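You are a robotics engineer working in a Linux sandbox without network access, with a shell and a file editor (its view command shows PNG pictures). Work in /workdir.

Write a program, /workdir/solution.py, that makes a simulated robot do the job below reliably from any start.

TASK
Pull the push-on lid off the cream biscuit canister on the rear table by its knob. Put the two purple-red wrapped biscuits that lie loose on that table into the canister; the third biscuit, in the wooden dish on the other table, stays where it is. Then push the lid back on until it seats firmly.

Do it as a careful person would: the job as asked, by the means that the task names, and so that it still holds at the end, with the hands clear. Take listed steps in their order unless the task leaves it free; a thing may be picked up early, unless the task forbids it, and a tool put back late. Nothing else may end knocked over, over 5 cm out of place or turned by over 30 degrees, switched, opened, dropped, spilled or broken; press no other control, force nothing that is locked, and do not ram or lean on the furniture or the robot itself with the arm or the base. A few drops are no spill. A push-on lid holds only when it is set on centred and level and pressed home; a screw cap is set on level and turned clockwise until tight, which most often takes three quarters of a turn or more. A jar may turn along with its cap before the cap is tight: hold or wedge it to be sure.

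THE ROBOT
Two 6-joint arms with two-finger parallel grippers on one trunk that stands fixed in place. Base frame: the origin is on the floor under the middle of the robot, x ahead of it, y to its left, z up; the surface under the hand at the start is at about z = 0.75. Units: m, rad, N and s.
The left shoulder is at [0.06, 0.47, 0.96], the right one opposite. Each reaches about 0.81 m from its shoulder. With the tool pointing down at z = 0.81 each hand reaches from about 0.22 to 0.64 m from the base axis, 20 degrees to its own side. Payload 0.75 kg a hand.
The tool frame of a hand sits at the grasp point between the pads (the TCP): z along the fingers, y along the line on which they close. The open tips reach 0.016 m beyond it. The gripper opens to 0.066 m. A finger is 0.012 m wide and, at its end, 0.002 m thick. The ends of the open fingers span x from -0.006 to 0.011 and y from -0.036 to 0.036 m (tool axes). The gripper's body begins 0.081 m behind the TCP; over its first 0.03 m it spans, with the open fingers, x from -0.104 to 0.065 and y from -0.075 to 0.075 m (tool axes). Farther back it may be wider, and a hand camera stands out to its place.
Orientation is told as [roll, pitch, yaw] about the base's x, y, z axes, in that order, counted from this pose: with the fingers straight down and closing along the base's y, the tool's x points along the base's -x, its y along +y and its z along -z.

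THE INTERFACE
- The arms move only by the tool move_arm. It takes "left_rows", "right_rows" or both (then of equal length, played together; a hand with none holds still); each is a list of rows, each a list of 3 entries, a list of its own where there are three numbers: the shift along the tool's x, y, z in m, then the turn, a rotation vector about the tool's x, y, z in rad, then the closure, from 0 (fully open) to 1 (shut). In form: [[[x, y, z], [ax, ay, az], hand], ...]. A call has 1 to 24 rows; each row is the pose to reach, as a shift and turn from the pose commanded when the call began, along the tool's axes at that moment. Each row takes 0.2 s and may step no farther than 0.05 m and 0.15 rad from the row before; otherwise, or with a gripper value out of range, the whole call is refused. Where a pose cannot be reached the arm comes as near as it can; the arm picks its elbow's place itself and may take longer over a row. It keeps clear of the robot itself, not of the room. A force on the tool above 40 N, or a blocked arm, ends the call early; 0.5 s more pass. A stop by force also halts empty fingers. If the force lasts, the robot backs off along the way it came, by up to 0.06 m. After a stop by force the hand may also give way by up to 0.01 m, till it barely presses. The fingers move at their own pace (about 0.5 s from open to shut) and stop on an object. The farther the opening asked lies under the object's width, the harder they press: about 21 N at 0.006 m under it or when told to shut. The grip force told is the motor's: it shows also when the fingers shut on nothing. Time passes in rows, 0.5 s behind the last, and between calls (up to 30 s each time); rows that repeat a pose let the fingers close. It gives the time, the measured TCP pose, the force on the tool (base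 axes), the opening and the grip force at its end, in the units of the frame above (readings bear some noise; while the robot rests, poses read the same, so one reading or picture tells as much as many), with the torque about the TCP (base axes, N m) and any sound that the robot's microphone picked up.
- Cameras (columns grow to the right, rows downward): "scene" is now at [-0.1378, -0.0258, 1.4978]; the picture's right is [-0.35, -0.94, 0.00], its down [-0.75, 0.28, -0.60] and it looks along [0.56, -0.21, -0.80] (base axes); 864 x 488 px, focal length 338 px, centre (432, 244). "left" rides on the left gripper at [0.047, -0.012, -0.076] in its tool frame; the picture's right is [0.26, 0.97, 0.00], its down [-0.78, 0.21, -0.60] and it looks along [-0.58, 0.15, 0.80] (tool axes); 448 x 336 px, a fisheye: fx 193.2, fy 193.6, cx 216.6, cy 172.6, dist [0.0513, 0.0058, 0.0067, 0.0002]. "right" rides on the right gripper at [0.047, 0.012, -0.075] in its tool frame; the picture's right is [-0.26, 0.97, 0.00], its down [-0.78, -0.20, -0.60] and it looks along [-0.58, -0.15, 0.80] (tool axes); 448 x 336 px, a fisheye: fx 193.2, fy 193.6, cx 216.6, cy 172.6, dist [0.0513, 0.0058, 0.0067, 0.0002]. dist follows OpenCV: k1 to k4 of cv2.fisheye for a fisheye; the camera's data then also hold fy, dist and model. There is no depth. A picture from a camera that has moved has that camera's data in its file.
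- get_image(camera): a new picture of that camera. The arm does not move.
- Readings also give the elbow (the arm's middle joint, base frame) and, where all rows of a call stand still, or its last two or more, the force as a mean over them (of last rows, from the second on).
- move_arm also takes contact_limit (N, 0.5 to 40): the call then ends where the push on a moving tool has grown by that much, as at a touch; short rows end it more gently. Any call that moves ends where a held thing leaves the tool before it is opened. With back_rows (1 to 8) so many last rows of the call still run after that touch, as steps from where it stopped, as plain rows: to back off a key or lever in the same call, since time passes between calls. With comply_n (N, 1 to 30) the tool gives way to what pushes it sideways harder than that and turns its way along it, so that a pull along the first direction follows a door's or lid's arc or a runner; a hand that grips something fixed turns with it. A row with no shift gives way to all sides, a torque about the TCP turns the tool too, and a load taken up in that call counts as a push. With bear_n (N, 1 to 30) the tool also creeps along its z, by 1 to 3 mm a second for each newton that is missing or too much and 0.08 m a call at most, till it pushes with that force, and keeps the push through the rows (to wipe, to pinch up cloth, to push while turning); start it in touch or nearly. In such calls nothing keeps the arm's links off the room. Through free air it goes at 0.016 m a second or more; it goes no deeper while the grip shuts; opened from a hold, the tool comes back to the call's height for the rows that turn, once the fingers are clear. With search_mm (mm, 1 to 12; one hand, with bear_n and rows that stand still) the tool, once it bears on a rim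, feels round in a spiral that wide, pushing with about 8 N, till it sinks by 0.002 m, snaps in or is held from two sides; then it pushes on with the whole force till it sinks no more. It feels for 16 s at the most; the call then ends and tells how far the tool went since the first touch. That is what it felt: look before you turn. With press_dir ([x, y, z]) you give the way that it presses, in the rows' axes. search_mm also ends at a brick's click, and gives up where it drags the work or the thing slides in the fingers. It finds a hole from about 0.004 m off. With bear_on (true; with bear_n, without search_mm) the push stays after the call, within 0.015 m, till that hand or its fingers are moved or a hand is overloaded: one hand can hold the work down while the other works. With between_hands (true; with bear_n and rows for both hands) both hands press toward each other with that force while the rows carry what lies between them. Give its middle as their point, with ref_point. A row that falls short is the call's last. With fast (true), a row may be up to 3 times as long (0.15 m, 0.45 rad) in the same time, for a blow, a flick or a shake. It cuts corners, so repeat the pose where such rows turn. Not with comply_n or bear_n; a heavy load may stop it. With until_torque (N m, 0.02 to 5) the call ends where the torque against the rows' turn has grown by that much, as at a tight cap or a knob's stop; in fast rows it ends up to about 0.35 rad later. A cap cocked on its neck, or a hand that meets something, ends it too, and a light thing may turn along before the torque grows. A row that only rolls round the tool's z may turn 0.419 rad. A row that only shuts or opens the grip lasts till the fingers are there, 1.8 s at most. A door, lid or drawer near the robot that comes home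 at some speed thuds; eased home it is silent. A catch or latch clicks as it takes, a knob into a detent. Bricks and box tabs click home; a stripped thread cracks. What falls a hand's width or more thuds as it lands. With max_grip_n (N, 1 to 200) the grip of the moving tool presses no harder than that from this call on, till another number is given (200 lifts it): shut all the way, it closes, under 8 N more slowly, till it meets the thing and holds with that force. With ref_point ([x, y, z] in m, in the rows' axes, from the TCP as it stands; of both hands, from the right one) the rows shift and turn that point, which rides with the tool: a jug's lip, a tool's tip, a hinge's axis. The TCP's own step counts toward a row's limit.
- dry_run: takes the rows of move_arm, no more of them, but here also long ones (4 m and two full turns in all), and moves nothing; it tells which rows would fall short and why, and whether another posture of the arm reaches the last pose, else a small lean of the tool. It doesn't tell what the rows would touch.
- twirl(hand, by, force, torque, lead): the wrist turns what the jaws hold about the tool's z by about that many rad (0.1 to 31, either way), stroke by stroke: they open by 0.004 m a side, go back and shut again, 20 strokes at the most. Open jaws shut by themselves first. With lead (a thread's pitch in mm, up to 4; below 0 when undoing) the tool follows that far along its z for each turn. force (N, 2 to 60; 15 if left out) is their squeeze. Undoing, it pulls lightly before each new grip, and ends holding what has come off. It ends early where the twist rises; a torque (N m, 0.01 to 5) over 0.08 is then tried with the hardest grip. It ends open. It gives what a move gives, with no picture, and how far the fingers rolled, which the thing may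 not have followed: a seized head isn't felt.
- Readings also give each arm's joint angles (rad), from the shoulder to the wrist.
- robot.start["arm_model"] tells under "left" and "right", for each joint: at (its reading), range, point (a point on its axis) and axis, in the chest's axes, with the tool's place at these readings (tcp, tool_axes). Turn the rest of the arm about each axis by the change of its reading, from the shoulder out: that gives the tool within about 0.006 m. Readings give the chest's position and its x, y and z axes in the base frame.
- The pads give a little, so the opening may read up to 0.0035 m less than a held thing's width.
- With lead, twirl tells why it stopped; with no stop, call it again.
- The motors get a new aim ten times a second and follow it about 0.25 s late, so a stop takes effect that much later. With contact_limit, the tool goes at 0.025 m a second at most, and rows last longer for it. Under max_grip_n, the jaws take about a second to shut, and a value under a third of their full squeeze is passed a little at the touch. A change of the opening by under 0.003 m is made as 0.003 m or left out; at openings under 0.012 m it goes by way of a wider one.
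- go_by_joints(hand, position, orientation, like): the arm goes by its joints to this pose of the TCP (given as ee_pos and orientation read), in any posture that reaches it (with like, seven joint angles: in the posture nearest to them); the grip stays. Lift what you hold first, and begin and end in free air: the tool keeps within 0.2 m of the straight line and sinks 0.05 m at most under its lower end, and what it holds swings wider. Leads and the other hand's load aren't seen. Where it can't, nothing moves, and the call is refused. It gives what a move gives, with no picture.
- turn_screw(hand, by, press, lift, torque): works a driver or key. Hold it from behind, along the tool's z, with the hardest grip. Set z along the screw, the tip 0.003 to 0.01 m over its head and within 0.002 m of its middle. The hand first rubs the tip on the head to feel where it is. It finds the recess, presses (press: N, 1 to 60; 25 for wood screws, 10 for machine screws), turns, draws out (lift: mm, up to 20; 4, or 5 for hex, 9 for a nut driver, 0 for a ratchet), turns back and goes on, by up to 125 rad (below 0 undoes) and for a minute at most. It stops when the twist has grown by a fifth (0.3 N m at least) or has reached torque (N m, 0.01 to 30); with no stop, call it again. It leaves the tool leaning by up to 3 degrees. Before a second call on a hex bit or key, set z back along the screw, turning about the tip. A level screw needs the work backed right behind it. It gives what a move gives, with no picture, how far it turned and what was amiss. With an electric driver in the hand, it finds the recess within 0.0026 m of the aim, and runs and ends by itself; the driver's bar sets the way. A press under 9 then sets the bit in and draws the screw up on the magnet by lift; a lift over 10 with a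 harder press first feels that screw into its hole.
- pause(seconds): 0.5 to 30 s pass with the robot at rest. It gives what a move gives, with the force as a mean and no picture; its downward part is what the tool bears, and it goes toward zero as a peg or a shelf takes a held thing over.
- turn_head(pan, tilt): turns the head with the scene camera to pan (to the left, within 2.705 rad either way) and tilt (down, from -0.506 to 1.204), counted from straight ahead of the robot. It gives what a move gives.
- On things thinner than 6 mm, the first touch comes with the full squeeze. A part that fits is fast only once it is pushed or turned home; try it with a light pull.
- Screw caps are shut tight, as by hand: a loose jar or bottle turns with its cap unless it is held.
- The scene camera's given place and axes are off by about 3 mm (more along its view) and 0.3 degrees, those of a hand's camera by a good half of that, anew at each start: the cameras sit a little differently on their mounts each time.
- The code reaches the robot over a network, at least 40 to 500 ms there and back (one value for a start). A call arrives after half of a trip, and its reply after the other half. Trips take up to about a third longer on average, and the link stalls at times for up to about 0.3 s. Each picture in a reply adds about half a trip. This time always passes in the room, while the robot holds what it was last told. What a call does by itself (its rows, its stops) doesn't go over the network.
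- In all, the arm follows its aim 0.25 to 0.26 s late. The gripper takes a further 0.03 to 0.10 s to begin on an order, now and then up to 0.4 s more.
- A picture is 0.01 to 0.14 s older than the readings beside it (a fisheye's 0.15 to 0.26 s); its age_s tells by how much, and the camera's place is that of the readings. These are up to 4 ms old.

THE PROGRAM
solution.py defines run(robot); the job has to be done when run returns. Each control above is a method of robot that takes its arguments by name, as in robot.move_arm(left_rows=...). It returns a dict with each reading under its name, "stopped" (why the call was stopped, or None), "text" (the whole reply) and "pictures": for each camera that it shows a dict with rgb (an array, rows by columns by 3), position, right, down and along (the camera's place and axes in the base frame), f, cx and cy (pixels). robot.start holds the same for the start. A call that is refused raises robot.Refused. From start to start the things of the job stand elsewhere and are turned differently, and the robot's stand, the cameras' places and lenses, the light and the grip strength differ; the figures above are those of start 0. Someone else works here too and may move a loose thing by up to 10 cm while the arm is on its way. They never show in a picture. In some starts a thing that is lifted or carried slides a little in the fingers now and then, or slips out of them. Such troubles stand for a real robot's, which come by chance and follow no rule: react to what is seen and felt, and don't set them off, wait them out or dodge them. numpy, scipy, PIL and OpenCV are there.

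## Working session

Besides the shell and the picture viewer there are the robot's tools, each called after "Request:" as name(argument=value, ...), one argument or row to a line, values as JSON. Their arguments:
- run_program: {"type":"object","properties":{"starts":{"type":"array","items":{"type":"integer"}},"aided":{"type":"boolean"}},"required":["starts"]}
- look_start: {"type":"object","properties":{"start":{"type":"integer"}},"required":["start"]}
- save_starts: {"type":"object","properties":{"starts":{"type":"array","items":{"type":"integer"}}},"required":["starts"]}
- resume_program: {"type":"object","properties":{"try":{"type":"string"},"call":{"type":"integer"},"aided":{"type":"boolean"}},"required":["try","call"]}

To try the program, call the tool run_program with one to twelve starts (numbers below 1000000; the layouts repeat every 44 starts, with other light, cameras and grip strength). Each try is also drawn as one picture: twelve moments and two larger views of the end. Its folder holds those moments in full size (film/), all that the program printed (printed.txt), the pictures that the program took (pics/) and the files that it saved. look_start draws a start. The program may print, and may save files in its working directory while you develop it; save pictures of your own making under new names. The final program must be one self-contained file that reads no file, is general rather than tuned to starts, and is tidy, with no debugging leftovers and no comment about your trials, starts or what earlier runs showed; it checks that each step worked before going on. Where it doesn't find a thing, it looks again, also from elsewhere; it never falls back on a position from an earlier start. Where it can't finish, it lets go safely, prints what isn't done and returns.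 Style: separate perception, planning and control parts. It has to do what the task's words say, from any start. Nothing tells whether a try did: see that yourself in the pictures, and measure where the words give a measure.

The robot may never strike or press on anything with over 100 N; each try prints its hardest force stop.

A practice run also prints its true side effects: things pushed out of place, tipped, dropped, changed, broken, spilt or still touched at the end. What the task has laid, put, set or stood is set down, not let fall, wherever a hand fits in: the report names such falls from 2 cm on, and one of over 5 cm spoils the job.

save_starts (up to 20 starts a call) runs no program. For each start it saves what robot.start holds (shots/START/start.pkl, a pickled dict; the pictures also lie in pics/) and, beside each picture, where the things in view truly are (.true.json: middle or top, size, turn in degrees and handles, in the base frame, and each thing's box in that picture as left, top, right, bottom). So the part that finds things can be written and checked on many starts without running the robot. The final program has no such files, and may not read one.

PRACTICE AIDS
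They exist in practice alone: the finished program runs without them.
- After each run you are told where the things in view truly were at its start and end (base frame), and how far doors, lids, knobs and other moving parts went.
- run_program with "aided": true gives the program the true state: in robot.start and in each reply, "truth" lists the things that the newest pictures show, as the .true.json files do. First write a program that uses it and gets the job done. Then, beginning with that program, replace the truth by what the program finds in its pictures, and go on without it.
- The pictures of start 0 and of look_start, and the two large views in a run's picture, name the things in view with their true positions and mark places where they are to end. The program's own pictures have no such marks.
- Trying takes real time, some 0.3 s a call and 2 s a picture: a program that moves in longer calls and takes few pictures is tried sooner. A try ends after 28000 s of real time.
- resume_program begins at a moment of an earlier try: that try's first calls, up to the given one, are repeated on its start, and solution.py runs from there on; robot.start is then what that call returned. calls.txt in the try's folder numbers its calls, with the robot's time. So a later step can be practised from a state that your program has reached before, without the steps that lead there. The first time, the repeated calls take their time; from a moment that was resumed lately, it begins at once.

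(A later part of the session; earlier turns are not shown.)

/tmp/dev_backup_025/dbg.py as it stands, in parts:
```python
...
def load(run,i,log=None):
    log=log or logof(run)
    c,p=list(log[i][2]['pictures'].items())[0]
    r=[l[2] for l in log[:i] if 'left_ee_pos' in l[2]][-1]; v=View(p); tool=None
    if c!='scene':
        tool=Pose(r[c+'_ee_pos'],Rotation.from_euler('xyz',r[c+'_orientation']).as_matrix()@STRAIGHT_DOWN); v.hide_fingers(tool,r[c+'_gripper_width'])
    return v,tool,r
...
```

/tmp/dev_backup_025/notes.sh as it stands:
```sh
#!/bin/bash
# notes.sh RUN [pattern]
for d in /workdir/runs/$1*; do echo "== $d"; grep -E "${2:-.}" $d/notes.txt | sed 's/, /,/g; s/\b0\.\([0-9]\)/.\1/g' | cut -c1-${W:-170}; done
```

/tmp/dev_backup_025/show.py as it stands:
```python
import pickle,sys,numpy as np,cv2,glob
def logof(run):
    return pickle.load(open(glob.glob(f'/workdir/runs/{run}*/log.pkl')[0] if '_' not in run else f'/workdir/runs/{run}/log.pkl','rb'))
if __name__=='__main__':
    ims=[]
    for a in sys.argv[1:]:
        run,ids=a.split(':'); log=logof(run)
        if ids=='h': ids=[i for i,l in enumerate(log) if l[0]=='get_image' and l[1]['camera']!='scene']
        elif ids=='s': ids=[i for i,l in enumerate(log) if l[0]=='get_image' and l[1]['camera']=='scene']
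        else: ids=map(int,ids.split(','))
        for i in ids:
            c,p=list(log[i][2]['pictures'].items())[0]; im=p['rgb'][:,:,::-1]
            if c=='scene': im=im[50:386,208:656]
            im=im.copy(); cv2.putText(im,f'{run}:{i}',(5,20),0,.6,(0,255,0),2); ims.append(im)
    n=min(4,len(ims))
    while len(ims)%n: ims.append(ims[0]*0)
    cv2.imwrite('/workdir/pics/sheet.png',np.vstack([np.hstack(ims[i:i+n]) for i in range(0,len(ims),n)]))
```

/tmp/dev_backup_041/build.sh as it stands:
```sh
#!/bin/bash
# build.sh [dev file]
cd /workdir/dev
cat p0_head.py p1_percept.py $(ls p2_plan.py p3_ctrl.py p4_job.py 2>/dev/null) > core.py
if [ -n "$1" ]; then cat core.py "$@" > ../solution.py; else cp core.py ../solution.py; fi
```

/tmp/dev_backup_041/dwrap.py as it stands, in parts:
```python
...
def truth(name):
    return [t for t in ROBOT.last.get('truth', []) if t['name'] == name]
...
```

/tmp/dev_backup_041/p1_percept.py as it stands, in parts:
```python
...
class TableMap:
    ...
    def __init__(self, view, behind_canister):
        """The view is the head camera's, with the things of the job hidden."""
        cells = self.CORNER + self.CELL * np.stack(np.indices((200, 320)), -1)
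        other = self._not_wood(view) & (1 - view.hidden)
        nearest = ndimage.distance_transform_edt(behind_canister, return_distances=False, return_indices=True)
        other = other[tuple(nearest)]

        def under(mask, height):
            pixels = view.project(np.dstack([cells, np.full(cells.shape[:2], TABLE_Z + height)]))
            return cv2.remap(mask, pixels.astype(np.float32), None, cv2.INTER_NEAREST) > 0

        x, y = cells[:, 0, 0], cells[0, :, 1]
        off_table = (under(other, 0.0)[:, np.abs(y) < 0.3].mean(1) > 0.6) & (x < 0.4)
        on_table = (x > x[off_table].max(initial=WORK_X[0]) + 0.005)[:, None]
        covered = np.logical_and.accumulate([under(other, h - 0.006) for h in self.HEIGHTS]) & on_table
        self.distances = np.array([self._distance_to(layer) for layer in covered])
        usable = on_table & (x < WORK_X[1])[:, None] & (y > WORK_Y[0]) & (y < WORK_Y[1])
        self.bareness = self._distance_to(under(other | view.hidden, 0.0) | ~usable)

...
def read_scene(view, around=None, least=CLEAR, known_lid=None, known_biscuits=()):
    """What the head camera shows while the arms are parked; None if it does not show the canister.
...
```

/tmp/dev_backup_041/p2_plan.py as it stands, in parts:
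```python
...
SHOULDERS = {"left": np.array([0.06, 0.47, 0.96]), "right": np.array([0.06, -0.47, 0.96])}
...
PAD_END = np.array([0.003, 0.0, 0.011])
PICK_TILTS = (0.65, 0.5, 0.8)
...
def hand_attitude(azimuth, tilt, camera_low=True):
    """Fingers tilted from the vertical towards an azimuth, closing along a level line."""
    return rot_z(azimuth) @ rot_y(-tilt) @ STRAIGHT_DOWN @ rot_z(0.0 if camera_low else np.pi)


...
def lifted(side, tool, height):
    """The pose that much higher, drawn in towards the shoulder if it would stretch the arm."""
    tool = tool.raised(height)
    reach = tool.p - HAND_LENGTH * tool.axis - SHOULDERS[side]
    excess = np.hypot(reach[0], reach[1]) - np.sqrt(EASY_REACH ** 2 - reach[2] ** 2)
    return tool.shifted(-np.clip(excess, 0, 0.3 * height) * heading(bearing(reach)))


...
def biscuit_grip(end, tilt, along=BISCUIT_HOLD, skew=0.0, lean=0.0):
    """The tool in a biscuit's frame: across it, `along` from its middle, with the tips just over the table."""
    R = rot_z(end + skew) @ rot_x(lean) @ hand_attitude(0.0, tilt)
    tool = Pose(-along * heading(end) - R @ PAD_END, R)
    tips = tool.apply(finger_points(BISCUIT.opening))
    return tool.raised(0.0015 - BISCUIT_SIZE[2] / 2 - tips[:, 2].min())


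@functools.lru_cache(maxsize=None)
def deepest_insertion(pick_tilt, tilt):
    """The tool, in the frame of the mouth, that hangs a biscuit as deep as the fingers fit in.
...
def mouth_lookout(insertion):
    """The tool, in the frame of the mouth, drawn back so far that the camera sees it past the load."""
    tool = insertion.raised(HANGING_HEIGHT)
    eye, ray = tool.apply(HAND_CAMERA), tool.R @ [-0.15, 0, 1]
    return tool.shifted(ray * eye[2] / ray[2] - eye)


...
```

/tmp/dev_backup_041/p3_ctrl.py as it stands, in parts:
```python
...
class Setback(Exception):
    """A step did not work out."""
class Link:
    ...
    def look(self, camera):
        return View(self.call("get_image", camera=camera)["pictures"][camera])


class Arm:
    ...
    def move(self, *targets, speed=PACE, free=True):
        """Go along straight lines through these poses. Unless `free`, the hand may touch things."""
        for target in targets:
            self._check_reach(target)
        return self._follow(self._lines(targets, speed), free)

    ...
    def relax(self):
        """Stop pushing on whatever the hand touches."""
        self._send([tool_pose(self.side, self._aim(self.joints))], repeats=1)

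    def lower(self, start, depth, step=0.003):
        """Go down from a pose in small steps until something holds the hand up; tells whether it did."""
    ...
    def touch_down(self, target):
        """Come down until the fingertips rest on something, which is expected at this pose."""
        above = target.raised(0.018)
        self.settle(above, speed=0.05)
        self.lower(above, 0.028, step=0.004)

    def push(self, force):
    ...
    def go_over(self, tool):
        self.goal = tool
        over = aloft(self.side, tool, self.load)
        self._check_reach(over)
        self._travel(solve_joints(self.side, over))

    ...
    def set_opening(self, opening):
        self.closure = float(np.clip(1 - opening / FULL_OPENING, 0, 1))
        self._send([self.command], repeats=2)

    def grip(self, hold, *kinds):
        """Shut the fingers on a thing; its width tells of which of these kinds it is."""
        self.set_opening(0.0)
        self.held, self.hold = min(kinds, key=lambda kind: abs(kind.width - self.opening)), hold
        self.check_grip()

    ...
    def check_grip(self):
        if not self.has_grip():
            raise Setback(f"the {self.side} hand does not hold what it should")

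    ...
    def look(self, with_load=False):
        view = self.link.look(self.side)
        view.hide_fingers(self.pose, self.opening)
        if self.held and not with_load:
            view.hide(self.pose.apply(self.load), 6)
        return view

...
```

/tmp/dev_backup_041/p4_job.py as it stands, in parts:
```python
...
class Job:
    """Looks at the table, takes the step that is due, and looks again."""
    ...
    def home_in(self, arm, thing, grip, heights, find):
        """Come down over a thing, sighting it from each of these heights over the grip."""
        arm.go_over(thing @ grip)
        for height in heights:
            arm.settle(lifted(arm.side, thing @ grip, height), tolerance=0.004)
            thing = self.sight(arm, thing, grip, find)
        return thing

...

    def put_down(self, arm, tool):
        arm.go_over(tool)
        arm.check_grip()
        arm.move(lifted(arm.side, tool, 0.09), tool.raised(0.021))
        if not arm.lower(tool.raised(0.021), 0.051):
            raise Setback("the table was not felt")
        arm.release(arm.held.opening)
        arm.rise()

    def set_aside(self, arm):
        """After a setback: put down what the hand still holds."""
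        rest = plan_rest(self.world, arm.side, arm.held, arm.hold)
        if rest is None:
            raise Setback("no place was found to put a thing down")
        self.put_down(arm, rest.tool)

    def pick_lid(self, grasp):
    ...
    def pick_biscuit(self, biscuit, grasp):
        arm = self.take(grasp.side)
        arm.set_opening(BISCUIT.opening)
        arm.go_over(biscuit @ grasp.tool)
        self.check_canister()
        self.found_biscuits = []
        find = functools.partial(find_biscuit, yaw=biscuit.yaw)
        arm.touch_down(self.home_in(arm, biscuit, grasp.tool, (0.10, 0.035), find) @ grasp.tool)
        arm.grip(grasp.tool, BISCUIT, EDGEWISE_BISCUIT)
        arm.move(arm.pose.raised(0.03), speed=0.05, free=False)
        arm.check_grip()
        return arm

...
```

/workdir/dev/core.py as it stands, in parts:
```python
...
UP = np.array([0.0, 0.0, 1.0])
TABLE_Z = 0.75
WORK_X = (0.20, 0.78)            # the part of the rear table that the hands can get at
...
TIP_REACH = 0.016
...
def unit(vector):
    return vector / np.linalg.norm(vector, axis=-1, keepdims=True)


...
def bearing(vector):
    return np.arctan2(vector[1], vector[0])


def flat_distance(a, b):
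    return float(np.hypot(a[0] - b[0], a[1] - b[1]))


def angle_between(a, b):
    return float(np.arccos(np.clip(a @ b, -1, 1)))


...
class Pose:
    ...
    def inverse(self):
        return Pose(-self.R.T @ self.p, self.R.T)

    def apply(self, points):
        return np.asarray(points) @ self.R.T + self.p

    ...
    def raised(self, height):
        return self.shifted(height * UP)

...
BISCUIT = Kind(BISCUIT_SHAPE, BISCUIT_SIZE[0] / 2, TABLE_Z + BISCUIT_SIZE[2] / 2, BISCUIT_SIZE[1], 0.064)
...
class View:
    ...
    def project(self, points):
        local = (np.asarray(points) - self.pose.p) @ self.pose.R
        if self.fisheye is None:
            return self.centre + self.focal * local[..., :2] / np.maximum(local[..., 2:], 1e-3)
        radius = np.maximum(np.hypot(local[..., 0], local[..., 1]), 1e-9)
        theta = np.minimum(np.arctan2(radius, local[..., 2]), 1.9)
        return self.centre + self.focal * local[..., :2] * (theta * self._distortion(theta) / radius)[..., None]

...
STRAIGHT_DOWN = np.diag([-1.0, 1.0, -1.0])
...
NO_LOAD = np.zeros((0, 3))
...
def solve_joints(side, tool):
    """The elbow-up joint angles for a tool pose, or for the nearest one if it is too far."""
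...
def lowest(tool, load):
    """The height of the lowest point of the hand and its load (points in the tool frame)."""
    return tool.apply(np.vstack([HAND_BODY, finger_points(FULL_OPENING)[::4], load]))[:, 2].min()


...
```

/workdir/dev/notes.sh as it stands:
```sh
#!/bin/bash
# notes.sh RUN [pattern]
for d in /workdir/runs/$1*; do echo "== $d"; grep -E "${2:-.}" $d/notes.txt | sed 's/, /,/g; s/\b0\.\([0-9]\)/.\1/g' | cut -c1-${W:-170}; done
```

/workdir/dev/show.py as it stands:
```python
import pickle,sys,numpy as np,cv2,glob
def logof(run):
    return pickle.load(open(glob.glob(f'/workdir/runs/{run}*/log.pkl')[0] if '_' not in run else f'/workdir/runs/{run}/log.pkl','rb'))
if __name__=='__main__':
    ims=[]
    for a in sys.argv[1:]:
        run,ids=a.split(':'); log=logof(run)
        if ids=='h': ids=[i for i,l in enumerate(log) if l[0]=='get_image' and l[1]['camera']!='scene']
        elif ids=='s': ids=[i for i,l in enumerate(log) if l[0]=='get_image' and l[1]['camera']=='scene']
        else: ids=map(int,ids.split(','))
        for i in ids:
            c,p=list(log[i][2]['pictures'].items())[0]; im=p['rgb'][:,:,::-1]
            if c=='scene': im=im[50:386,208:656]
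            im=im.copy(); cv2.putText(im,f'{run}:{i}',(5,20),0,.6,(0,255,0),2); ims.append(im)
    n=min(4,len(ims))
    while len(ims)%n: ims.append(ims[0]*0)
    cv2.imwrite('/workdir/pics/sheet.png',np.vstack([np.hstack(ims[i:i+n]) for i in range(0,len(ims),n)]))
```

```bash
cd /workdir/dev && W=230 ./notes.sh 042 'stopped|SETBACK|push|droop' | grep -v 'stopped: None' | cut -c1-230; cat t_piv.py; cat t_piv2.py
```

```text
== /workdir/runs/042_start38
 59 measure_droop -15
143 measure_droop -9
200 push 8 [-8.7,5.5,5.7] lid[0. 0. 0.] t0 can[.525,.126,.817] t0
201 push 15 [-8.0,7.4,12.3] lid[0. 0. 0.] t0 can[.525,.126,.817] t0
== /workdir/runs/042_start39
 57 measure_droop 15
133 move_arm stopped: stopped in row 7 (left hand): the held thing left the tool; the commanded pose is now the measured one heard: None
133 SETBACK the left arm was stopped (stopped in row 7 (left hand): the held thing left the tool; the commanded pose is now the measured one)
159 measure_droop -3
217 push 8 [-2.9,2.8,8.8] lid[0. 0. 0.] t0 can[.553,.073,.817] t0
218 push 15 [17.5,-13.7,19.3] lid[0. 0. 0.] t0 can[.553,.073,.817] t0
== /workdir/runs/042_start40
 62 measure_droop -9
111 measure_droop -5
159 move_arm stopped: stopped in row 9 (left hand): the held thing left the tool; the commanded pose is now the measured one heard: thud
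159 SETBACK the left arm was stopped (stopped in row 9 (left hand): the held thing left the tool; the commanded pose is now the measured one)
201 push 8 [15.8,-15.3,15.3] lid[0. 0. 0.] t0 can[.526,-.001,.817] t0
202 push 15 [11.1,-10.4,17.4] lid[0. 0. 0.] t0 can[.526,-.001,.817] t0
== /workdir/runs/042_start41
 62 measure_droop -15
109 measure_droop -7
165 push 8 [-9.4,6.5,8.7] lid[0. 0. 0.] t0 can[.56,.006,.817] t0
166 push 15 [.3,-1.9,13.2] lid[0. 0. 0.] t0 can[.56,.006,.817] t0
== /workdir/runs/042_start43
 59 measure_droop -15
101 move_arm stopped: stopped in row 1 (right hand): the force on the tool passed its limit at 42 N (the readings are from after the stop); the commanded pose is now the measured one heard: None
108 measure_droop -5
166 push 8 [-1.6,1.7,10.0] lid[-1.  0.  0.] t0 can[.396,.059,.817] t0
167 push 15 [2.1,-.9,17.2] lid[0. 0. 0.] t0 can[.395,.059,.817] t0
from dbg import *
import glob,os,pickle
from multiprocessing import Pool
def one(d):
    run=os.path.basename(d); R=[]
    if not os.path.exists(d+'/notes.txt'): return R
    log=logof(run); N=open(d+'/notes.txt').read().splitlines()
    for l in N:
        if '> insert' not in l: continue
        i0=int(l[:3]); side=[k[:-5] for k in log[i0][1] if k.endswith('_rows')][0]
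        def T(i):
            r=[x[2] for x in log[:i+1] if 'left_ee_pos' in x[2]][-1]
            return Pose(r[side+'_ee_pos'],Rotation.from_euler('xyz',r[side+'_orientation']).as_matrix()@STRAIGHT_DOWN),r[side+'_gripper_width']
        tilt=min(PICK_TILTS,key=lambda t:abs(t-angle_between(T(i0-1)[0].axis,-UP)))
        end=next((int(x[:3]) for x in N if int(x[:3])>i0 and ('> survey' in x)),len(log)-1)
        pics=[i for i in range(i0,min(end,i0+25)) if log[i][0]=='get_image' and side in log[i][2]['pictures']]
        for n,i in enumerate(pics[:3]):
            tool,w=T(i)
            if w<.025: continue
            hold=biscuit_grip(0.,tilt); pred=tool@hold.inverse(); piv=None
            th=[t for t in log[i][2].get('truth',[]) if 'wrapped' in t['name'] and t['centre'][2]>.84]
            if th:
                a=np.degrees(angle_between(pred.axis,UP)); piv=min((th[0]['tilt']-a,180-th[0]['tilt']-a),key=abs) if abs(a-90)<0 else th[0]['tilt']-a
            R.append(dict(run=run,i=i,n=n,side=side,tool=tool,w=w,tilt=tilt,piv=piv,pic=log[i][2]['pictures'][side],lift=[t['tilt'] for t in log[i0][2].get('truth',[]) if 'wrapped' in t['name'] and flat_distance(t['centre'],T(i0)[0].p)<.06]))
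    return R
if __name__=='__main__':
    R=sum(Pool(2).map(one,sorted(sum([glob.glob(f'../runs/0{r}*') for r in range(18,30)],[]))),[])
    pickle.dump(R,open('/tmp/piv.pkl','wb'))
    A=[r for r in R if r['n']==0]; print(len(R),len(A))
    print('lift',sorted([(r['lift'][0],r['run']) for r in A if r['lift']],reverse=True)[:10])
    print('piv',np.histogram([r['piv'] for r in A if r['piv'] is not None],np.arange(-30,45,5)))
    print([(r['run'],r['i'],round(r['piv'])) for r in R if r['piv'] is not None and abs(r['piv'])>10])
from dbg import *
import pickle
R=pickle.load(open('/tmp/piv.pkl','rb')); A=[r for r in R if r['n']==0]
rng=np.random.default_rng(1)
S=[r for r in A if r['piv'] is not None and r['piv']>10]+[A[k] for k in rng.choice(len(A),20,replace=False)]
ims=[]
for r in S[:24]:
    v=View(r['pic']); im=np.clip(v.rgb[:,:,::-1]*1.5,0,255).astype(np.uint8)
    B=r['tool']@biscuit_grip(0.,r['tilt']).inverse()
    for u in v.project(v.outline(B.apply(LABEL_SHAPE),24)): cv2.circle(im,tuple(u.round().astype(int)),0,(0,255,0),-1)
    im=cv2.resize(im[70:220,150:290],None,fx=1.5,fy=1.5,interpolation=cv2.INTER_CUBIC)
    cv2.putText(im,f"{r['run'][1:3]}_{r['run'][9:]} {r['tilt']} {r['piv'] if r['piv'] is None else round(r['piv'])}",(2,14),0,.5,(255,255,255),2); ims.append(im)
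out(ims,6)
```

```bash
cd /workdir/dev && W=260 ./notes.sh 042_start43 | sed -n '/^ *8[0-9] /,/^11[0-9] /p' | cut -c1-260 | head -30; python3 - <<'E'
from dbg import *
log=logof('042_start43')
for i in range(86,106):
    n,k,r=log[i]
    if 'right_ee_pos' in r:
        t=Pose(r['right_ee_pos'],Rotation.from_euler('xyz',r['right_orientation']).as_matrix()@STRAIGHT_DOWN)
        print(i,n,t.p,np.array(r['right_wrist_force']),r['right_gripper_width'],solve_joints('right',t).round(2),'low',round(lowest(t,NO_LOAD),4), (r.get('stopped') or '')[:30])
E
W=260 ./notes.sh 042_start39 | sed -n '/^ *5[0-9] /,/^ *8[0-9] /p' | cut -c1-220
```

```text
 80 > survey bis[.394,.06,.817]t0 lid[.652,.314,.772]t0 wra[.271,-.063,.758]t0 wra[.394,.06,.77]t13
 84 find_mouth S [.3934 .0614 .885 ] tilt[0. 0.] yaw0 sup1.00 seen1.00
 84 find_lid S None
 84 find_lid S [.6549 .3155 .764 ] tilt[0. 0.] yaw0 sup0.99 seen1.00
 84 find_biscuits S [ .2699 -.0625  .758 ] tilt[0. 0.] yaw89 sup0.91 seen1.00
 84 > pick_biscuit bis[.394,.06,.817]t0 wra[.271,-.063,.758]t0 wra[.394,.06,.77]t13
 89 find_biscuits H [ .2705 -.0653  .7546] tilt[-1.1  4.2] yaw91 sup1.00 seen1.00
 91 find_biscuits H [ .2681 -.0623  .7544] tilt[-1.7  5.4] yaw91 sup0.99 seen1.00
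100 lower True sunk [-1.5 -1.6 22.6] bis[.394,.06,.817]t0 wra[.271,-.063,.758]t0 wra[.394,.06,.77]t13
101 move_arm stopped: stopped in row 1 (right hand): the force on the tool passed its limit at 42 N (the readings are from after the stop); the commanded pose is now the measured one heard: None
101 grip .033 bis[.394,.06,.817]t0 wra[.261,-.059,.758]t0 wra[.394,.06,.77]t13
102 > insert bis[.394,.06,.817]t0 wra[.261,-.056,.793]t1 wra[.394,.06,.77]t13
108 measure_droop -5
109 find_mouth H [.3942 .0579 .8745] tilt[-2.1  2.1] yaw0 sup1.00 seen0.61
111 fit_mouth_arc [.3972 .0605 .8803] tilt[-2.1  2. ] yaw0 sup1.00 seen0.33 d[3.4 2.2 .7]
86 move_arm [ 0.2697 -0.095   0.9585] [ 1.9 -0.1  8. ] 0.066 [ 0.89  0.01  2.05  0.66  0.65 -1.11] low 0.9487 
88 move_arm [ 0.2694 -0.0947  0.8708] [3.  0.8 6.1] 0.066 [ 0.89  0.19  2.17  1.04  0.45 -1.55] low 0.8611 
90 move_arm [ 0.2686 -0.0891  0.8033] [-4.9 -8.5  6.8] 0.066 [ 0.92  0.39  2.14  1.18  0.35 -1.74] low 0.7919 
92 move_arm [ 0.2674 -0.0892  0.7881] [ -5.8 -10.4   5.9] 0.066 [ 0.93  0.43  2.14  1.24  0.32 -1.82] low 0.7761 
93 move_arm [ 0.2674 -0.0885  0.7841] [-2.5 -7.2  7.1] 0.066 [ 0.94  0.44  2.13  1.28  0.32 -1.85] low 0.7721 
94 move_arm [ 0.2671 -0.0881  0.7801] [-1.6 -3.   7.2] 0.066 [ 0.93  0.45  2.13  1.32  0.32 -1.89] low 0.7683 
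95 move_arm [ 0.2675 -0.0879  0.7769] [0.2 1.6 4.6] 0.066 [ 0.93  0.46  2.14  1.37  0.32 -1.94] low 0.7651 
96 move_arm [ 0.2672 -0.0891  0.7723] [-2.3 -4.   6.7] 0.066 [ 0.93  0.47  2.14  1.39  0.31 -1.95] low 0.7605 
97 move_arm [ 0.2681 -0.0883  0.7687] [-2.2 -7.1  6.8] 0.066 [ 0.94  0.48  2.13  1.43  0.3  -2.  ] low 0.7567 
98 move_arm [ 0.268  -0.0887  0.7655] [-4.9 -6.5  9.6] 0.066 [ 0.94  0.49  2.13  1.46  0.3  -2.03] low 0.7535 
99 move_arm [ 0.2689 -0.0877  0.7649] [ -8.1 -13.8  18.5] 0.066 [ 0.93  0.5   2.13  1.5   0.3  -2.07] low 0.7529 
100 move_arm [ 0.2686 -0.0875  0.7648] [ 0.  -1.8 -1.2] 0.066 [ 0.93  0.5   2.13  1.49  0.31 -2.07] low 0.7528 
101 move_arm [ 0.2567 -0.0856  0.7654] [0.9 0.2 2.3] 0.033 [ 0.95  0.49  2.14  1.5   0.32 -2.1 ] low 0.7535 stopped in row 1 (right hand):
102 move_arm [ 0.2569 -0.0824  0.8008] [  7.8  10.9 -11.4] 0.0333 [ 0.96  0.39  2.15  1.26  0.34 -1.85] low 0.7886 
103 move_arm [ 0.2547 -0.0827  0.9757] [ -0.3   1.4 -11.5] 0.0333 [ 0.96  0.01  1.97  0.5   0.73 -1.01] low 0.9634 
104 go_by_joints [ 0.255  -0.0831  0.976 ] [-0.3 -0.9  2.4] 0.0333 [ 0.96  0.    1.97  0.5   0.72 -1.01] low 0.9637 
105 move_arm [ 0.386  -0.0611  1.0266] [-15.1 -11.4  -4.7] 0.0333 [0.69 0.26 1.51 0.69 0.98 1.7 ] low 1.0058 
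 51 lower False sunk [ .6 -.6 26.2] bis[.553,.073,.817]t0 lid[.377,.044,.772]t0 wra[.501,-.147,.758]t0 wra[.56,.214,.758]t0
 52 grip .0335 bis[.553,.073,.817]t0 lid[.377,.044,.772]t0 wra[.501,-.147,.758]t0 wra[.558,.214,.758]t0
 53 > insert bis[.553,.073,.817]t0 lid[.377,.044,.772]t0 wra[.501,-.147,.758]t0 wra[.558,.214,.785]t0
 57 measure_droop 15
 58 find_mouth H [.5529 .0889 .8777] tilt[ 1.8 -.5] yaw0 sup1.00 seen0.68
 60 fit_mouth_arc [.551  .0804 .8822] tilt[ 1.9 -.5] yaw0 sup1.00 seen0.32 d[-2.1 -8.4  .1]
 69 lower False sunk [-0.   .5 90.1] bis[.553,.073,.817]t0 lid[.377,.044,.772]t0 wra[.501,-.147,.758]t0 wra[.552,.068,.88]t79
 71 fit_mouth_arc [.5551 .082  .8808] tilt[ 1.9 -.6] yaw0 sup0.83 seen0.25 d[ 1.2  2.5 -1.2]
 75 lower False sunk [-.6  1.  34.5] bis[.553,.073,.817]t0 lid[.377,.044,.772]t0 wra[.501,-.147,.758]t0 wra[.572,.07,.843]t79
 78 > survey bis[.553,.073,.817]t0 lid[.377,.044,.772]t0 wra[.501,-.147,.758]t0 wra[.583,.071,.8]t80
 82 find_mouth S [.5557 .0769 .885 ] tilt[0. 0.] yaw0 sup1.00 seen1.00
```

```bash
cd /workdir/dev && python3 - <<'E'
from dbg import *
import glob,os
log=logof('042_start43')
v,_,_=load(None,84,log)
im=cv2.resize(v.rgb[:,:,::-1].astype(np.uint8),None,fx=4,fy=4,interpolation=cv2.INTER_CUBIC)
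for x in (0.22,0.24,0.26,0.28):
    for y in (-0.2,-0.15,0.0):
        u=(v.project(np.array([x,y,.75]))+.5)*4; cv2.circle(im,tuple(u.astype(int)),2,(0,255,0),-1); 
    cv2.putText(im,str(x),tuple((u+[-40,4]).astype(int)),0,.45,(0,255,0),1)
u=(v.project(np.array([.27,-.06,.75]))*4).astype(int)
a=im[u[1]-168:u[1]+168,u[0]-224:u[0]+224]
h=[log[i][2]['pictures']['right']['rgb'][:,:,::-1] for i in (89,91)]
cv2.imwrite('/tmp/a.png',np.hstack([a]+h))
E
for r in /workdir/runs/0{2,3,4}*; do [ -f $r/notes.txt ] && grep -H "force on the tool passed" $r/notes.txt | cut -c14-130; done
```

```text
/021_start6/notes.txt:198 move_arm stopped: stopped in row 21 (right hand): the force on the tool passed its limit at
/042_start43/notes.txt:101 move_arm stopped: stopped in row 1 (right hand): the force on the tool passed its limit at
```

View /tmp/a.png

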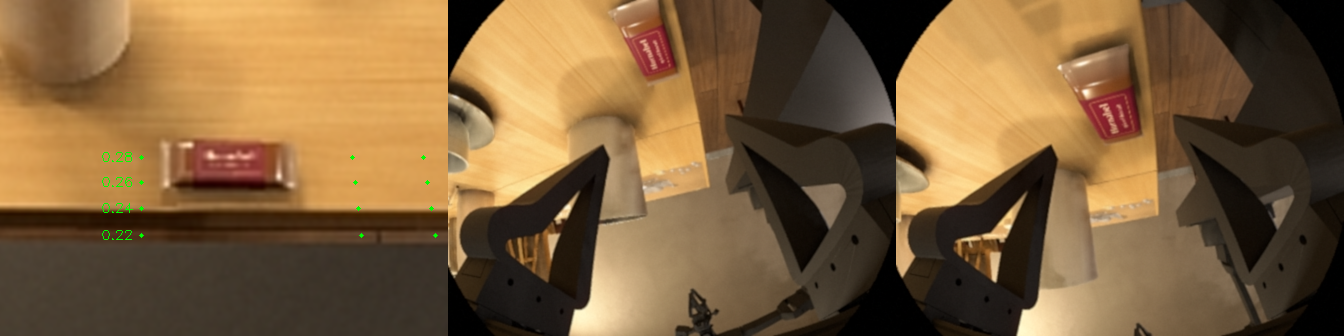

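```bash
cd /workdir && sed -n '34,75p' runs/041_start38/calls.txt | awk '{printf "%s | ", $0} NR%6==0{print ""}'; ls runs/041_start38/pics/*.png | xargs -n1 basename | tr '\n' ' '; W=200 dev/notes.sh 042_start38 | sed -n '/^ *3[5-9] /,/^ *6[0-9] /p' | head -14; cd runs/041_start38/pics; python3 - <<'E'
import cv2,numpy as np,glob
f=sorted(glob.glob('*.png'))
f=[x for x in f if 40<int(x[:3])<95][:8]
t=[]
for n in f:
    im=cv2.imread(n)
    if 'scene' in n: im=cv2.resize(im[120:288,320:544],None,fx=2,fy=2)
    cv2.putText(im,n,(4,20),0,0.7,(0,255,0),2); t.append(im)
while len(t)%3: t.append(t[0]*0)
cv2.imwrite('/tmp/a.png',np.vstack([np.hstack(t[i:i+3]) for i in range(0,6,3)]))
E
```

```text
34 52.2 s move_arm | 35 53.7 s move_arm | 36 56.4 s move_arm | 37 60.8 s move_arm | 38 61.2 s get_image | 39 64.6 s move_arm | 
40 69.6 s move_arm | 41 69.8 s get_image | 42 71.7 s move_arm | 43 71.9 s get_image | 44 73.9 s move_arm | 45 74.0 s get_image | 
46 75.6 s move_arm | 47 76.9 s move_arm | 48 78.1 s move_arm | 49 79.4 s move_arm | 50 80.6 s move_arm | 51 81.9 s move_arm | 
52 83.2 s move_arm | 53 84.4 s move_arm | 54 85.4 s move_arm | 55 86.7 s move_arm | 56 89.8 s move_arm | 57 90.7 s go_by_joints | 
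58 95.8 s move_arm | 59 96.0 s get_image | 60 99.2 s move_arm | 61 104.2 s move_arm | 62 104.4 s get_image | 63 106.3 s move_arm | 
64 106.5 s get_image | 65 108.3 s move_arm | 66 108.4 s get_image | 67 110.0 s move_arm | 68 111.3 s move_arm | 69 112.5 s move_arm | 
70 113.8 s move_arm | 71 115.0 s move_arm | 72 116.3 s move_arm | 73 117.5 s move_arm | 74 118.8 s move_arm | 75 120.3 s move_arm | 
000_left.png 000_right.png 000_scene.png 008_scene.png 013_left.png 015_left.png 048_scene.png 052_scene.png 054_left.png 056_left.png 074_scene.png 078_scene.png 080_left.png 082_left.png 099_left.png 100_left.png 103_left.png 115_left.png 129_scene.png 132_scene.png 134_left.png 136_left.png 168_scene.png 171_scene.png 173_left.png 175_left.png 193_left.png 194_left.png 196_left.png 208_left.png 221_scene.png 225_left.png 227_left.png 233_left.png 235_left.png 244_scene.png 245_left.png 262_scene.png  36 > survey bis[.526,.126,.817]t0 lid[.38,.041,.772]t0 wra[.399,-.121,.758]t0 wra[.487,.269,.758]t0
 38 find_mouth S [.5354 .1293 .885 ] tilt[0. 0.] yaw0 sup1.00 seen1.00
 38 find_lid S None
 38 find_lid S [.3861 .0444 .764 ] tilt[0. 0.] yaw0 sup1.00 seen1.00
 38 find_biscuits S [ .4051 -.1196  .758 ] tilt[0. 0.] yaw83 sup1.00 seen1.00 | [.4998 .2763 .758 ] tilt[0. 0.] yaw41 sup1.00 seen1.00
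 38 > pick_biscuit bis[.526,.126,.817]t0 wra[.399,-.121,.758]t0 wra[.487,.269,.758]t0
 43 find_biscuits H [ .3988 -.1104  .7497] tilt[-2.2 -4.5] yaw78 sup1.00 seen1.00
 45 find_biscuits H [ .3956 -.1147  .7501] tilt[-1.7 -6.2] yaw78 sup0.93 seen1.00
 53 lower False sunk [-2.5  1.2 22.9] bis[.526,.126,.817]t0 lid[.38,.041,.772]t0 wra[.399,-.121,.758]t0 wra[.487,.269,.758]t0
 54 grip .0336 bis[.526,.126,.817]t0 lid[.38,.041,.772]t0 wra[.402,-.122,.758]t0 wra[.487,.269,.758]t0
 55 > insert bis[.526,.126,.817]t0 lid[.38,.041,.772]t0 wra[.402,-.122,.787]t0 wra[.487,.269,.758]t0
 59 measure_droop -15
 60 find_mouth H [.529  .1386 .8829] tilt[-.1 -2. ] yaw-0 sup0.90 seen0.64
```

View /tmp/a.png

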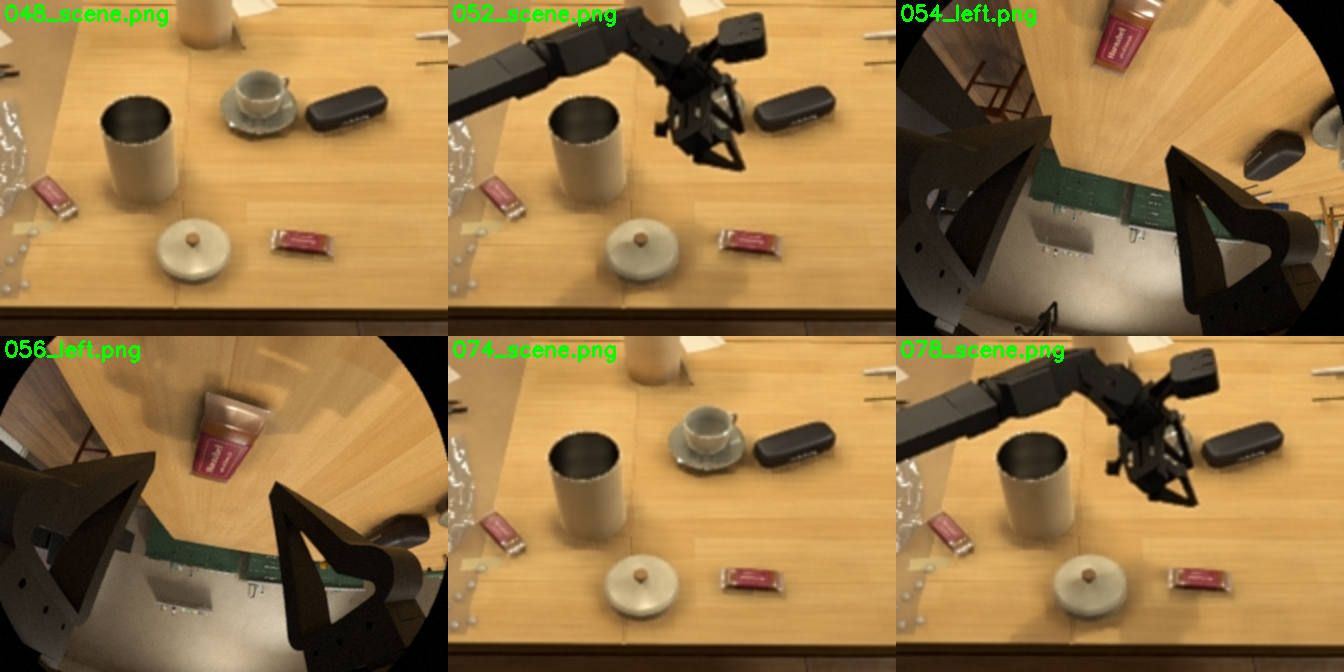

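```bash
cd /workdir/dev && cat > t_grip.py <<'E'
from dbg import *
import glob,os,re,sys
for d in sorted(sum([glob.glob(f'../runs/{r}_*') for r in sys.argv[1:]],[])):
    run=os.path.basename(d)
    if not os.path.exists(d+'/notes.txt'): continue
    log=logof(run); N=open(d+'/notes.txt').read().splitlines()
    for a,l in enumerate(N):
        if not re.match(r' *\d+ grip 0.03',l): continue
        i=int(l[:3]); side=[k[:-5] for k in log[i][1] if k.endswith('_rows')][0]
        lo=[x for x in N[:a] if ' lower ' in x][-1].split()[2]
        def T(i):
            r=log[i][2]; return Pose(r[side+'_ee_pos'],Rotation.from_euler('xyz',r[side+'_orientation']).as_matrix()@STRAIGHT_DOWN),np.array(r[side+'_wrist_force'])
        j=int([x for x in N[:a] if ' lower ' in x][-1][:3])
        (p0,f0),(p1,f1)=T(j),T(i)
        print(run[:3],run[9:],i,side[0],lo[0],'Fz',[int(T(k)[1][2]) for k in range(j-4,j+1)],'dz',[round(1000*(T(k)[0].p[2]-T(k-1)[0].p[2])) for k in range(j-3,j+1)],'after F',f1.round().astype(int),'shift',(1000*(p1.p-p0.p)@p0.R).round().astype(int))
E
python3 t_grip.py 039 042
```

```text
039 109 53 r T Fz [5, 6, 10, 14, 2] dz [-4, -3, 0, 0] after F [-1 -1  0] shift [0 1 0]
039 109 98 l F Fz [7, 6, 6, 9, 8] dz [-4, -3, -3, -1] after F [-2 -1  9] shift [ 1 -4 -1]
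039 112 56 r T Fz [5, 6, 6, 13, -2] dz [-3, -3, 0, 0] after F [-4 -4  1] shift [-1  0  0]
039 112 84 l T Fz [3, 4, 10, 11, 0] dz [1, -3, 0, 4] after F [-6  8  2] shift [-1  1 -1]
039 112 132 l T Fz [5, 5, 5, 13, 0] dz [-5, -3, -2, 1] after F [-1  1  0] shift [0 1 0]
039 112 165 l T Fz [4, 4, 8, 15, -2] dz [-3, -2, 0, 0] after F [ 4 -4  0] shift [0 0 0]
039 113 48 r T Fz [6, 5, 10, 22, -2] dz [-4, -2, 0, 0] after F [0 0 0] shift [0 0 0]
039 113 97 r T Fz [4, 5, 7, 13, -1] dz [-4, 0, 0, 0] after F [14 19  0] shift [0 0 0]
039 114 54 r T Fz [6, 6, 8, 14, -1] dz [-5, -3, 0, 0] after F [4 1 0] shift [0 0 0]
039 114 103 l F Fz [4, 5, 5, 3, 5] dz [-4, -5, -3, -2] after F [-20   9   6] shift [ 0 -1  0]
039 115 52 l T Fz [7, 7, 7, 11, -2] dz [-5, -4, -2, 0] after F [ 2 -2 -1] shift [0 0 0]
039 115 100 r T Fz [5, 5, 9, 19, -4] dz [-4, -3, 0, 0] after F [ 5  5 -1] shift [ 0 -2  0]
039 115 133 r T Fz [5, 6, 6, 21, 0] dz [-4, -4, 0, 0] after F [1 0 0] shift [0 0 0]
039 117 51 r T Fz [4, 3, 8, 11, -1] dz [-7, 0, 0, 0] after F [5 5 0] shift [0 0 0]
039 117 86 l T Fz [6, 5, 6, 11, -3] dz [-3, -4, 0, 0] after F [0 0 0] shift [0 0 0]
039 117 134 l F Fz [4, 4, 4, 4, 10] dz [-3, -5, -3, 0] after F [ 4 -3 10] shift [1 1 2]
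039 117 170 l T Fz [4, 5, 9, 12, 0] dz [-4, -2, 0, 1] after F [-2  1  1] shift [0 1 0]
039 118 55 l T Fz [5, 6, 10, 14, -3] dz [-4, -4, 0, 0] after F [ 4 -4  0] shift [0 0 0]
039 118 90 l F Fz [5, 4, 5, 7, 11] dz [-3, -5, -4, 0] after F [-4 12 11] shift [-1  1  1]
039 118 138 r T Fz [5, 5, 7, 15, 0] dz [-3, -3, 0, 0] after F [8 4 0] shift [0 0 0]
039 118 174 l F Fz [4, 5, 4, 6, 8] dz [-2, -4, -2, -1] after F [-7 13 10] shift [-1  0  1]
039 135 54 l T Fz [5, 3, 5, 11, 0] dz [-3, -3, 0, 0] after F [0 1 1] shift [-1 -1  0]
039 135 101 r T Fz [4, 6, 9, 17, 0] dz [-4, -2, 0, 0] after F [ 5  7 -1] shift [0 0 0]
039 135 136 r T Fz [6, 6, 10, 13, 2] dz [-4, 0, -1, 0] after F [-3 -4  0] shift [-1  1 -1]
039 136 54 l T Fz [4, 6, 10, 15, -2] dz [-4, -1, 0, 0] after F [ 6 -8  1] shift [0 0 0]
039 136 101 r T Fz [5, 5, 7, 13, 0] dz [-4, -1, 0, 0] after F [-1 -1 -1] shift [0 0 0]
039 138 54 l F Fz [4, 5, 4, 4, 8] dz [-2, -3, -2, 0] after F [-13  17   8] shift [-1  0  1]
039 138 100 l F Fz [4, 4, 3, 6, 9] dz [-4, -6, -1, 0] after F [-18   6   7] shift [0 3 1]
039 138 134 l F Fz [4, 5, 4, 5, 8] dz [-4, -4, -5, -2] after F [-4 15  6] shift [ 0 -1  0]
039 149 55 r T Fz [5, 7, 9, 13, 1] dz [-5, -2, 0, 0] after F [-2 -2 -1] shift [0 1 0]
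039 149 103 l T Fz [6, 8, 11, 14, -3] dz [-2, 0, 0, 0] after F [ 6 -4  1] shift [1 0 0]
039 149 138 l T Fz [5, 6, 8, 16, 0] dz [-4, -3, 0, 0] after F [-3  2  0] shift [ 0 -1  0]
039 151 56 l T Fz [5, 5, 6, 12, 0] dz [-4, -3, 0, 0] after F [ 0 -2  0] shift [0 0 0]
039 151 108 r F Fz [5, 4, 5, 4, 8] dz [-3, -3, -5, -2] after F [-7 -7  8] shift [1 2 0]
042 38 54 l F Fz [3, 3, 5, 6, 10] dz [-3, -5, 0, 0] after F [ 3 -1  7] shift [ 2  3 -1]
042 38 101 l T Fz [5, 4, 10, 16, 0] dz [-5, -2, 0, 0] after F [-7  4  0] shift [0 0 0]
042 38 137 l T Fz [6, 5, 8, 17, 0] dz [-4, -3, 0, 0] after F [0 1 0] shift [ 0 -1  0]
042 39 52 l F Fz [4, 6, 4, 4, 7] dz [-4, -4, -4, -2] after F [-12   4   8] shift [0 0 0]
042 39 98 r T Fz [4, 5, 8, 13, 0] dz [-6, -1, 0, 0] after F [ 0  1 -1] shift [0 0 0]
042 39 131 l F Fz [4, 3, 4, 4, 7] dz [-5, -4, -4, -1] after F [-9 19  6] shift [-1  2  0]
042 39 153 l F Fz [5, 4, 4, 4, 8] dz [-5, -4, -5, 0] after F [-3  8  6] shift [-1  1  1]
042 40 57 l T Fz [5, 5, 8, 16, 0] dz [-4, -2, 0, 0] after F [ 3 -3  0] shift [1 0 0]
042 40 105 r T Fz [5, 5, 6, 11, 0] dz [-3, -6, -1, 0] after F [-7 -4  0] shift [0 0 0]
042 41 56 l T Fz [4, 6, 7, 13, -2] dz [-3, -4, 0, 0] after F [-3  2  0] shift [0 0 0]
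042 41 103 r T Fz [6, 7, 7, 11, 0] dz [-3, -4, -2, 0] after F [ 1 -2  1] shift [-1 -1  0]
042 43 53 l T Fz [7, 6, 10, 12, 0] dz [-4, -2, -1, 0] after F [ 0 -2  0] shift [0 0 0]
042 43 101 r T Fz [6, 6, 9, 18, -1] dz [-4, -3, -1, 0] after F [1 0 2] shift [-2 12  0]
```

```bash
cd /workdir/dev && cat d_force.py; cat d_one.py; cat t_pick.py; python3 t_pick.py 039 2>&1 | tail -40 | cut -c1-150
```

```text
# first move: a relay with an extreme twist; then one pick that is too shallow
STATE = dict(n=0, high=True)
_best = BiscuitPlanner.best_move
def _best1(self):
    global RELAY_TWISTS
    STATE['n'] += 1
    if STATE['n'] > 1: return _best(self)
    k = int(abs(ROBOT.start['left_ee_pos'][0]) * 1e4) % 3; keep = RELAY_TWISTS
    RELAY_TWISTS = [[(.7, 0), (-.7, 0)], [(0, .3), (0, -.3)], [(.7, .3), (-.7, -.3), (.7, -.3), (-.7, .3)]][k]
    m = cheapest(map(self.relay, self.world.biscuits)); RELAY_TWISTS = keep
    print('twist mode', k, bool(m))
    return m or _best(self)
BiscuitPlanner.best_move = _best1
_td = Arm.touch_down
def _td1(self, target):
    _td(self, target)
    if STATE['n'] > 1 and STATE['high']:
        STATE['high'] = False; self.move(self.pose.raised(0.0125), speed=0.02, free=False)
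Arm.touch_down = _td1
_init2 = Job.__init__
def _init3(self, robot):
    _init2(self, robot); self.stowed = 1; self.link.sounds = 'pop'
Job.__init__ = _init3
MOST_STEPS = 3
import sys,glob,re
for d in sorted(glob.glob(f'../runs/{sys.argv[1]}*')):
    N=open(d+'/notes.txt').read().splitlines(); o=d[8:]+': '
    for k,l in enumerate(N):
        if ' grip 0.03' in l or ' grip 0.01' in l and ' lower ' in N[k-1]:
            m=re.search(r'lower (\w+) sunk \[(.*?)\]',N[k-1]); o+=f" [{m.group(1)[0]}{float(m.group(2).split()[2]):.0f}" if m else ' [?'
        if 'measure_droop' in l: o+=' d'+l.split()[-1]
        if 'fit_mouth_arc' in l: o+=' a'+re.search(r'sup(\S+)',l).group(1)
        if 'SETBACK' in l: o+=' SB:'+l[12:50]
    print(o)
039_start109:  [T20 d-15 a0.92 a1.00 [F23 d17 a1.00 a0.72
039_start112:  [T24 SB:the right arm was stopped (stopped in  [T16 d-15 a1.00 a0.69 [T20 [T22 d-4 a1.00 a0.69
039_start113:  [T19 d-5 a0.92 a0.92 [T20 d-7 a0.89 a1.00
039_start114:  [T24 d-3 a1.00 a0.75 [F23 d18 a1.00 a0.78
039_start115:  [T22 d-14 a0.81 a0.95 [T21 [T20 d-7 a0.86 a1.00
039_start117:  [T22 [T22 d-11 a1.00 a0.69 [F23 [T23 d1 a1.00 a0.72
039_start118:  [T18 [F22 d-6 a0.81 a0.83 [T22 [F21 d-15 a0.81 a0.84
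039_start135:  [T19 d-4 a1.00 a0.75 [T22 [T21 d-15 a1.00 a0.75
039_start136:  [T20 d-5 a0.88 a0.75 [T21 d-15 a0.83 a0.75
039_start138:  [F23 d-13 a0.11 a0.89 [F22 [F26 d-15 a0.67 a0.91
039_start149:  [T20 d-3 a0.85 a0.78 [T19 [T21 d-3 a0.98 a0.75
039_start151:  [T24 d-7 a0.97 a0.78 [F25 d-9 a0.94 a0.78
```

```bash
cd /workdir/dev && python3 - <<'E'
import re
def sub(f,a,b):
    s=open(f).read(); assert s.count(a)==1,(f,a); open(f,'w').write(s.replace(a,b))
sub('p3_ctrl.py','''        self.lower(above, 0.028, step=0.004)
''','''        if not self.lower(above, 0.04, step=0.004):
            self.relax()
''')
sub('p1_percept.py','''        on_table = (x > x[off_table].max(initial=WORK_X[0]) + 0.005)[:, None]
''','''        self.near_edge = x[off_table].max(initial=WORK_X[0]) + 0.005
        on_table = (x > self.near_edge)[:, None]
''')
sub('p2_plan.py','''@functools.lru_cache(maxsize=None)
def deepest_insertion(''','''def landing_opening(world, biscuit, grip):
    """How wide the fingers come down round a biscuit. One beyond the table's edge would catch on it."""
    tips = (biscuit @ grip).apply([[0, side * BISCUIT.opening / 2, TIP_REACH] for side in (-1, 1)])
    if tips[:, 0].min() > world.table.near_edge + 0.01:
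        return BISCUIT.opening
    return min(BISCUIT.width / grip.R[1, 1] ** 2 + 0.014, BISCUIT.opening)


@functools.lru_cache(maxsize=None)
def deepest_insertion(''')
sub('p4_job.py','''        arm.touch_down(self.home_in(arm, biscuit, grasp.tool, (0.10, 0.035), find) @ grasp.tool)
''','''        target = self.home_in(arm, biscuit, grasp.tool, (0.10, 0.035), find) @ grasp.tool
        arm.set_opening(landing_opening(self.world, biscuit, grasp.tool))
        arm.touch_down(target)
''')
sub('p4_job.py','''    def put_down(self, arm, tool):
        arm.go_over(tool)
        arm.check_grip()
        arm.move(lifted(arm.side, tool, 0.09), tool.raised(0.021))
        if not arm.lower(tool.raised(0.021), 0.051):
''','''    def put_down(self, arm, tool, leeway=0.021):
        """Set the held thing down, feeling for the table from this far over the pose."""
        arm.go_over(tool)
        arm.check_grip()
        arm.move(lifted(arm.side, tool, 0.09), tool.raised(leeway))
        if not arm.lower(tool.raised(leeway), leeway + 0.03):
''')
sub('p4_job.py','''        """After a setback: put down what the hand still holds."""''','''        """After a setback: put down what the hand still holds, however it hangs in the fingers."""''')
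sub('p4_job.py','''        self.put_down(arm, rest.tool)
''','''        self.put_down(arm, rest.tool, leeway=0.084)
''')
E
cat > d_piv.py <<'E'
# turn the held biscuit in the fingers by steps against the table, and take pictures over the canister
SHOTS = []
def _insert(self, arm, grip):
    can = self.world.canister
    tilt0 = min(PICK_TILTS, key=lambda t: abs(t - angle_between(arm.hold.axis, -UP)))
    spot = (arm.pose @ arm.hold.inverse()).p.copy(); spot[2] = TABLE_Z
    spot = spot + max(0.15 - flat_distance(spot, can.p), 0) * unit((spot - can.p) * [1, 1, 0])
    az = bearing(spot - SHOULDERS[arm.side]); droop = 0.0
    def at(tilt, h):
        R = hand_attitude(az, tilt, camera_low=False)
        return Pose(spot + h * UP - R @ PAD_END, R)
    for step in (0.55, 0.2, 0.2, 0.2, 0.3):
        t = np.pi / 2 - tilt0 - droop
        arm.go_over(at(t, 0.12)); arm.move(at(t, 0.09))
        arm.lower(at(t, 0.09), 0.04, step=0.005)
        h = arm.pose.apply(PAD_END)[2] - TABLE_Z - 0.005
        arm.move(*[at(t - step * k / 6, h) for k in range(1, 7)], speed=0.15, free=False)
        droop += step
        arm.move(arm.pose.raised(0.06), free=False)
        back = can @ mouth_lookout(grip)
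        arm.go_over(back); arm.move(back); arm.check_grip()
        for pose in (back, (can @ grip).raised(0.085)):
            arm.move(pose); arm.look()
            th = [x['tilt'] for x in truth('wrapped biscuit') if x['centre'][2] > .84]
            pred = arm.pose @ arm.hold.inverse()
            SHOTS.append(dict(pic=ROBOT.log[-1][2]['pictures'][arm.side], tool=arm.pose.__dict__, pred=pred.__dict__, w=arm.opening, asked=droop,
                              piv=th[0] - np.degrees(angle_between(pred.axis, UP)) if th else None))
            pickle.dump(SHOTS, open('shots.pkl', 'wb'))
    print([(round(np.degrees(s['asked'])), s['piv'] and round(s['piv'])) for s in SHOTS[::2]])
    raise Setback('forced')
Job.insert = _insert
MOST_STEPS = 3
E
./build.sh dwrap.py d_piv.py && python3 -c "
from dbg import *
log=logof('042_start43'); v,_,_=load(None,84,log); w=read_scene(v); print(w.table.near_edge, landing_opening(w,w.biscuits[0],biscuit_grip(0.,.65)),landing_opening(w,w.biscuits[0],biscuit_grip(np.pi,.65)))"
```

```text
0.24000000000000002 0.048 0.048
```

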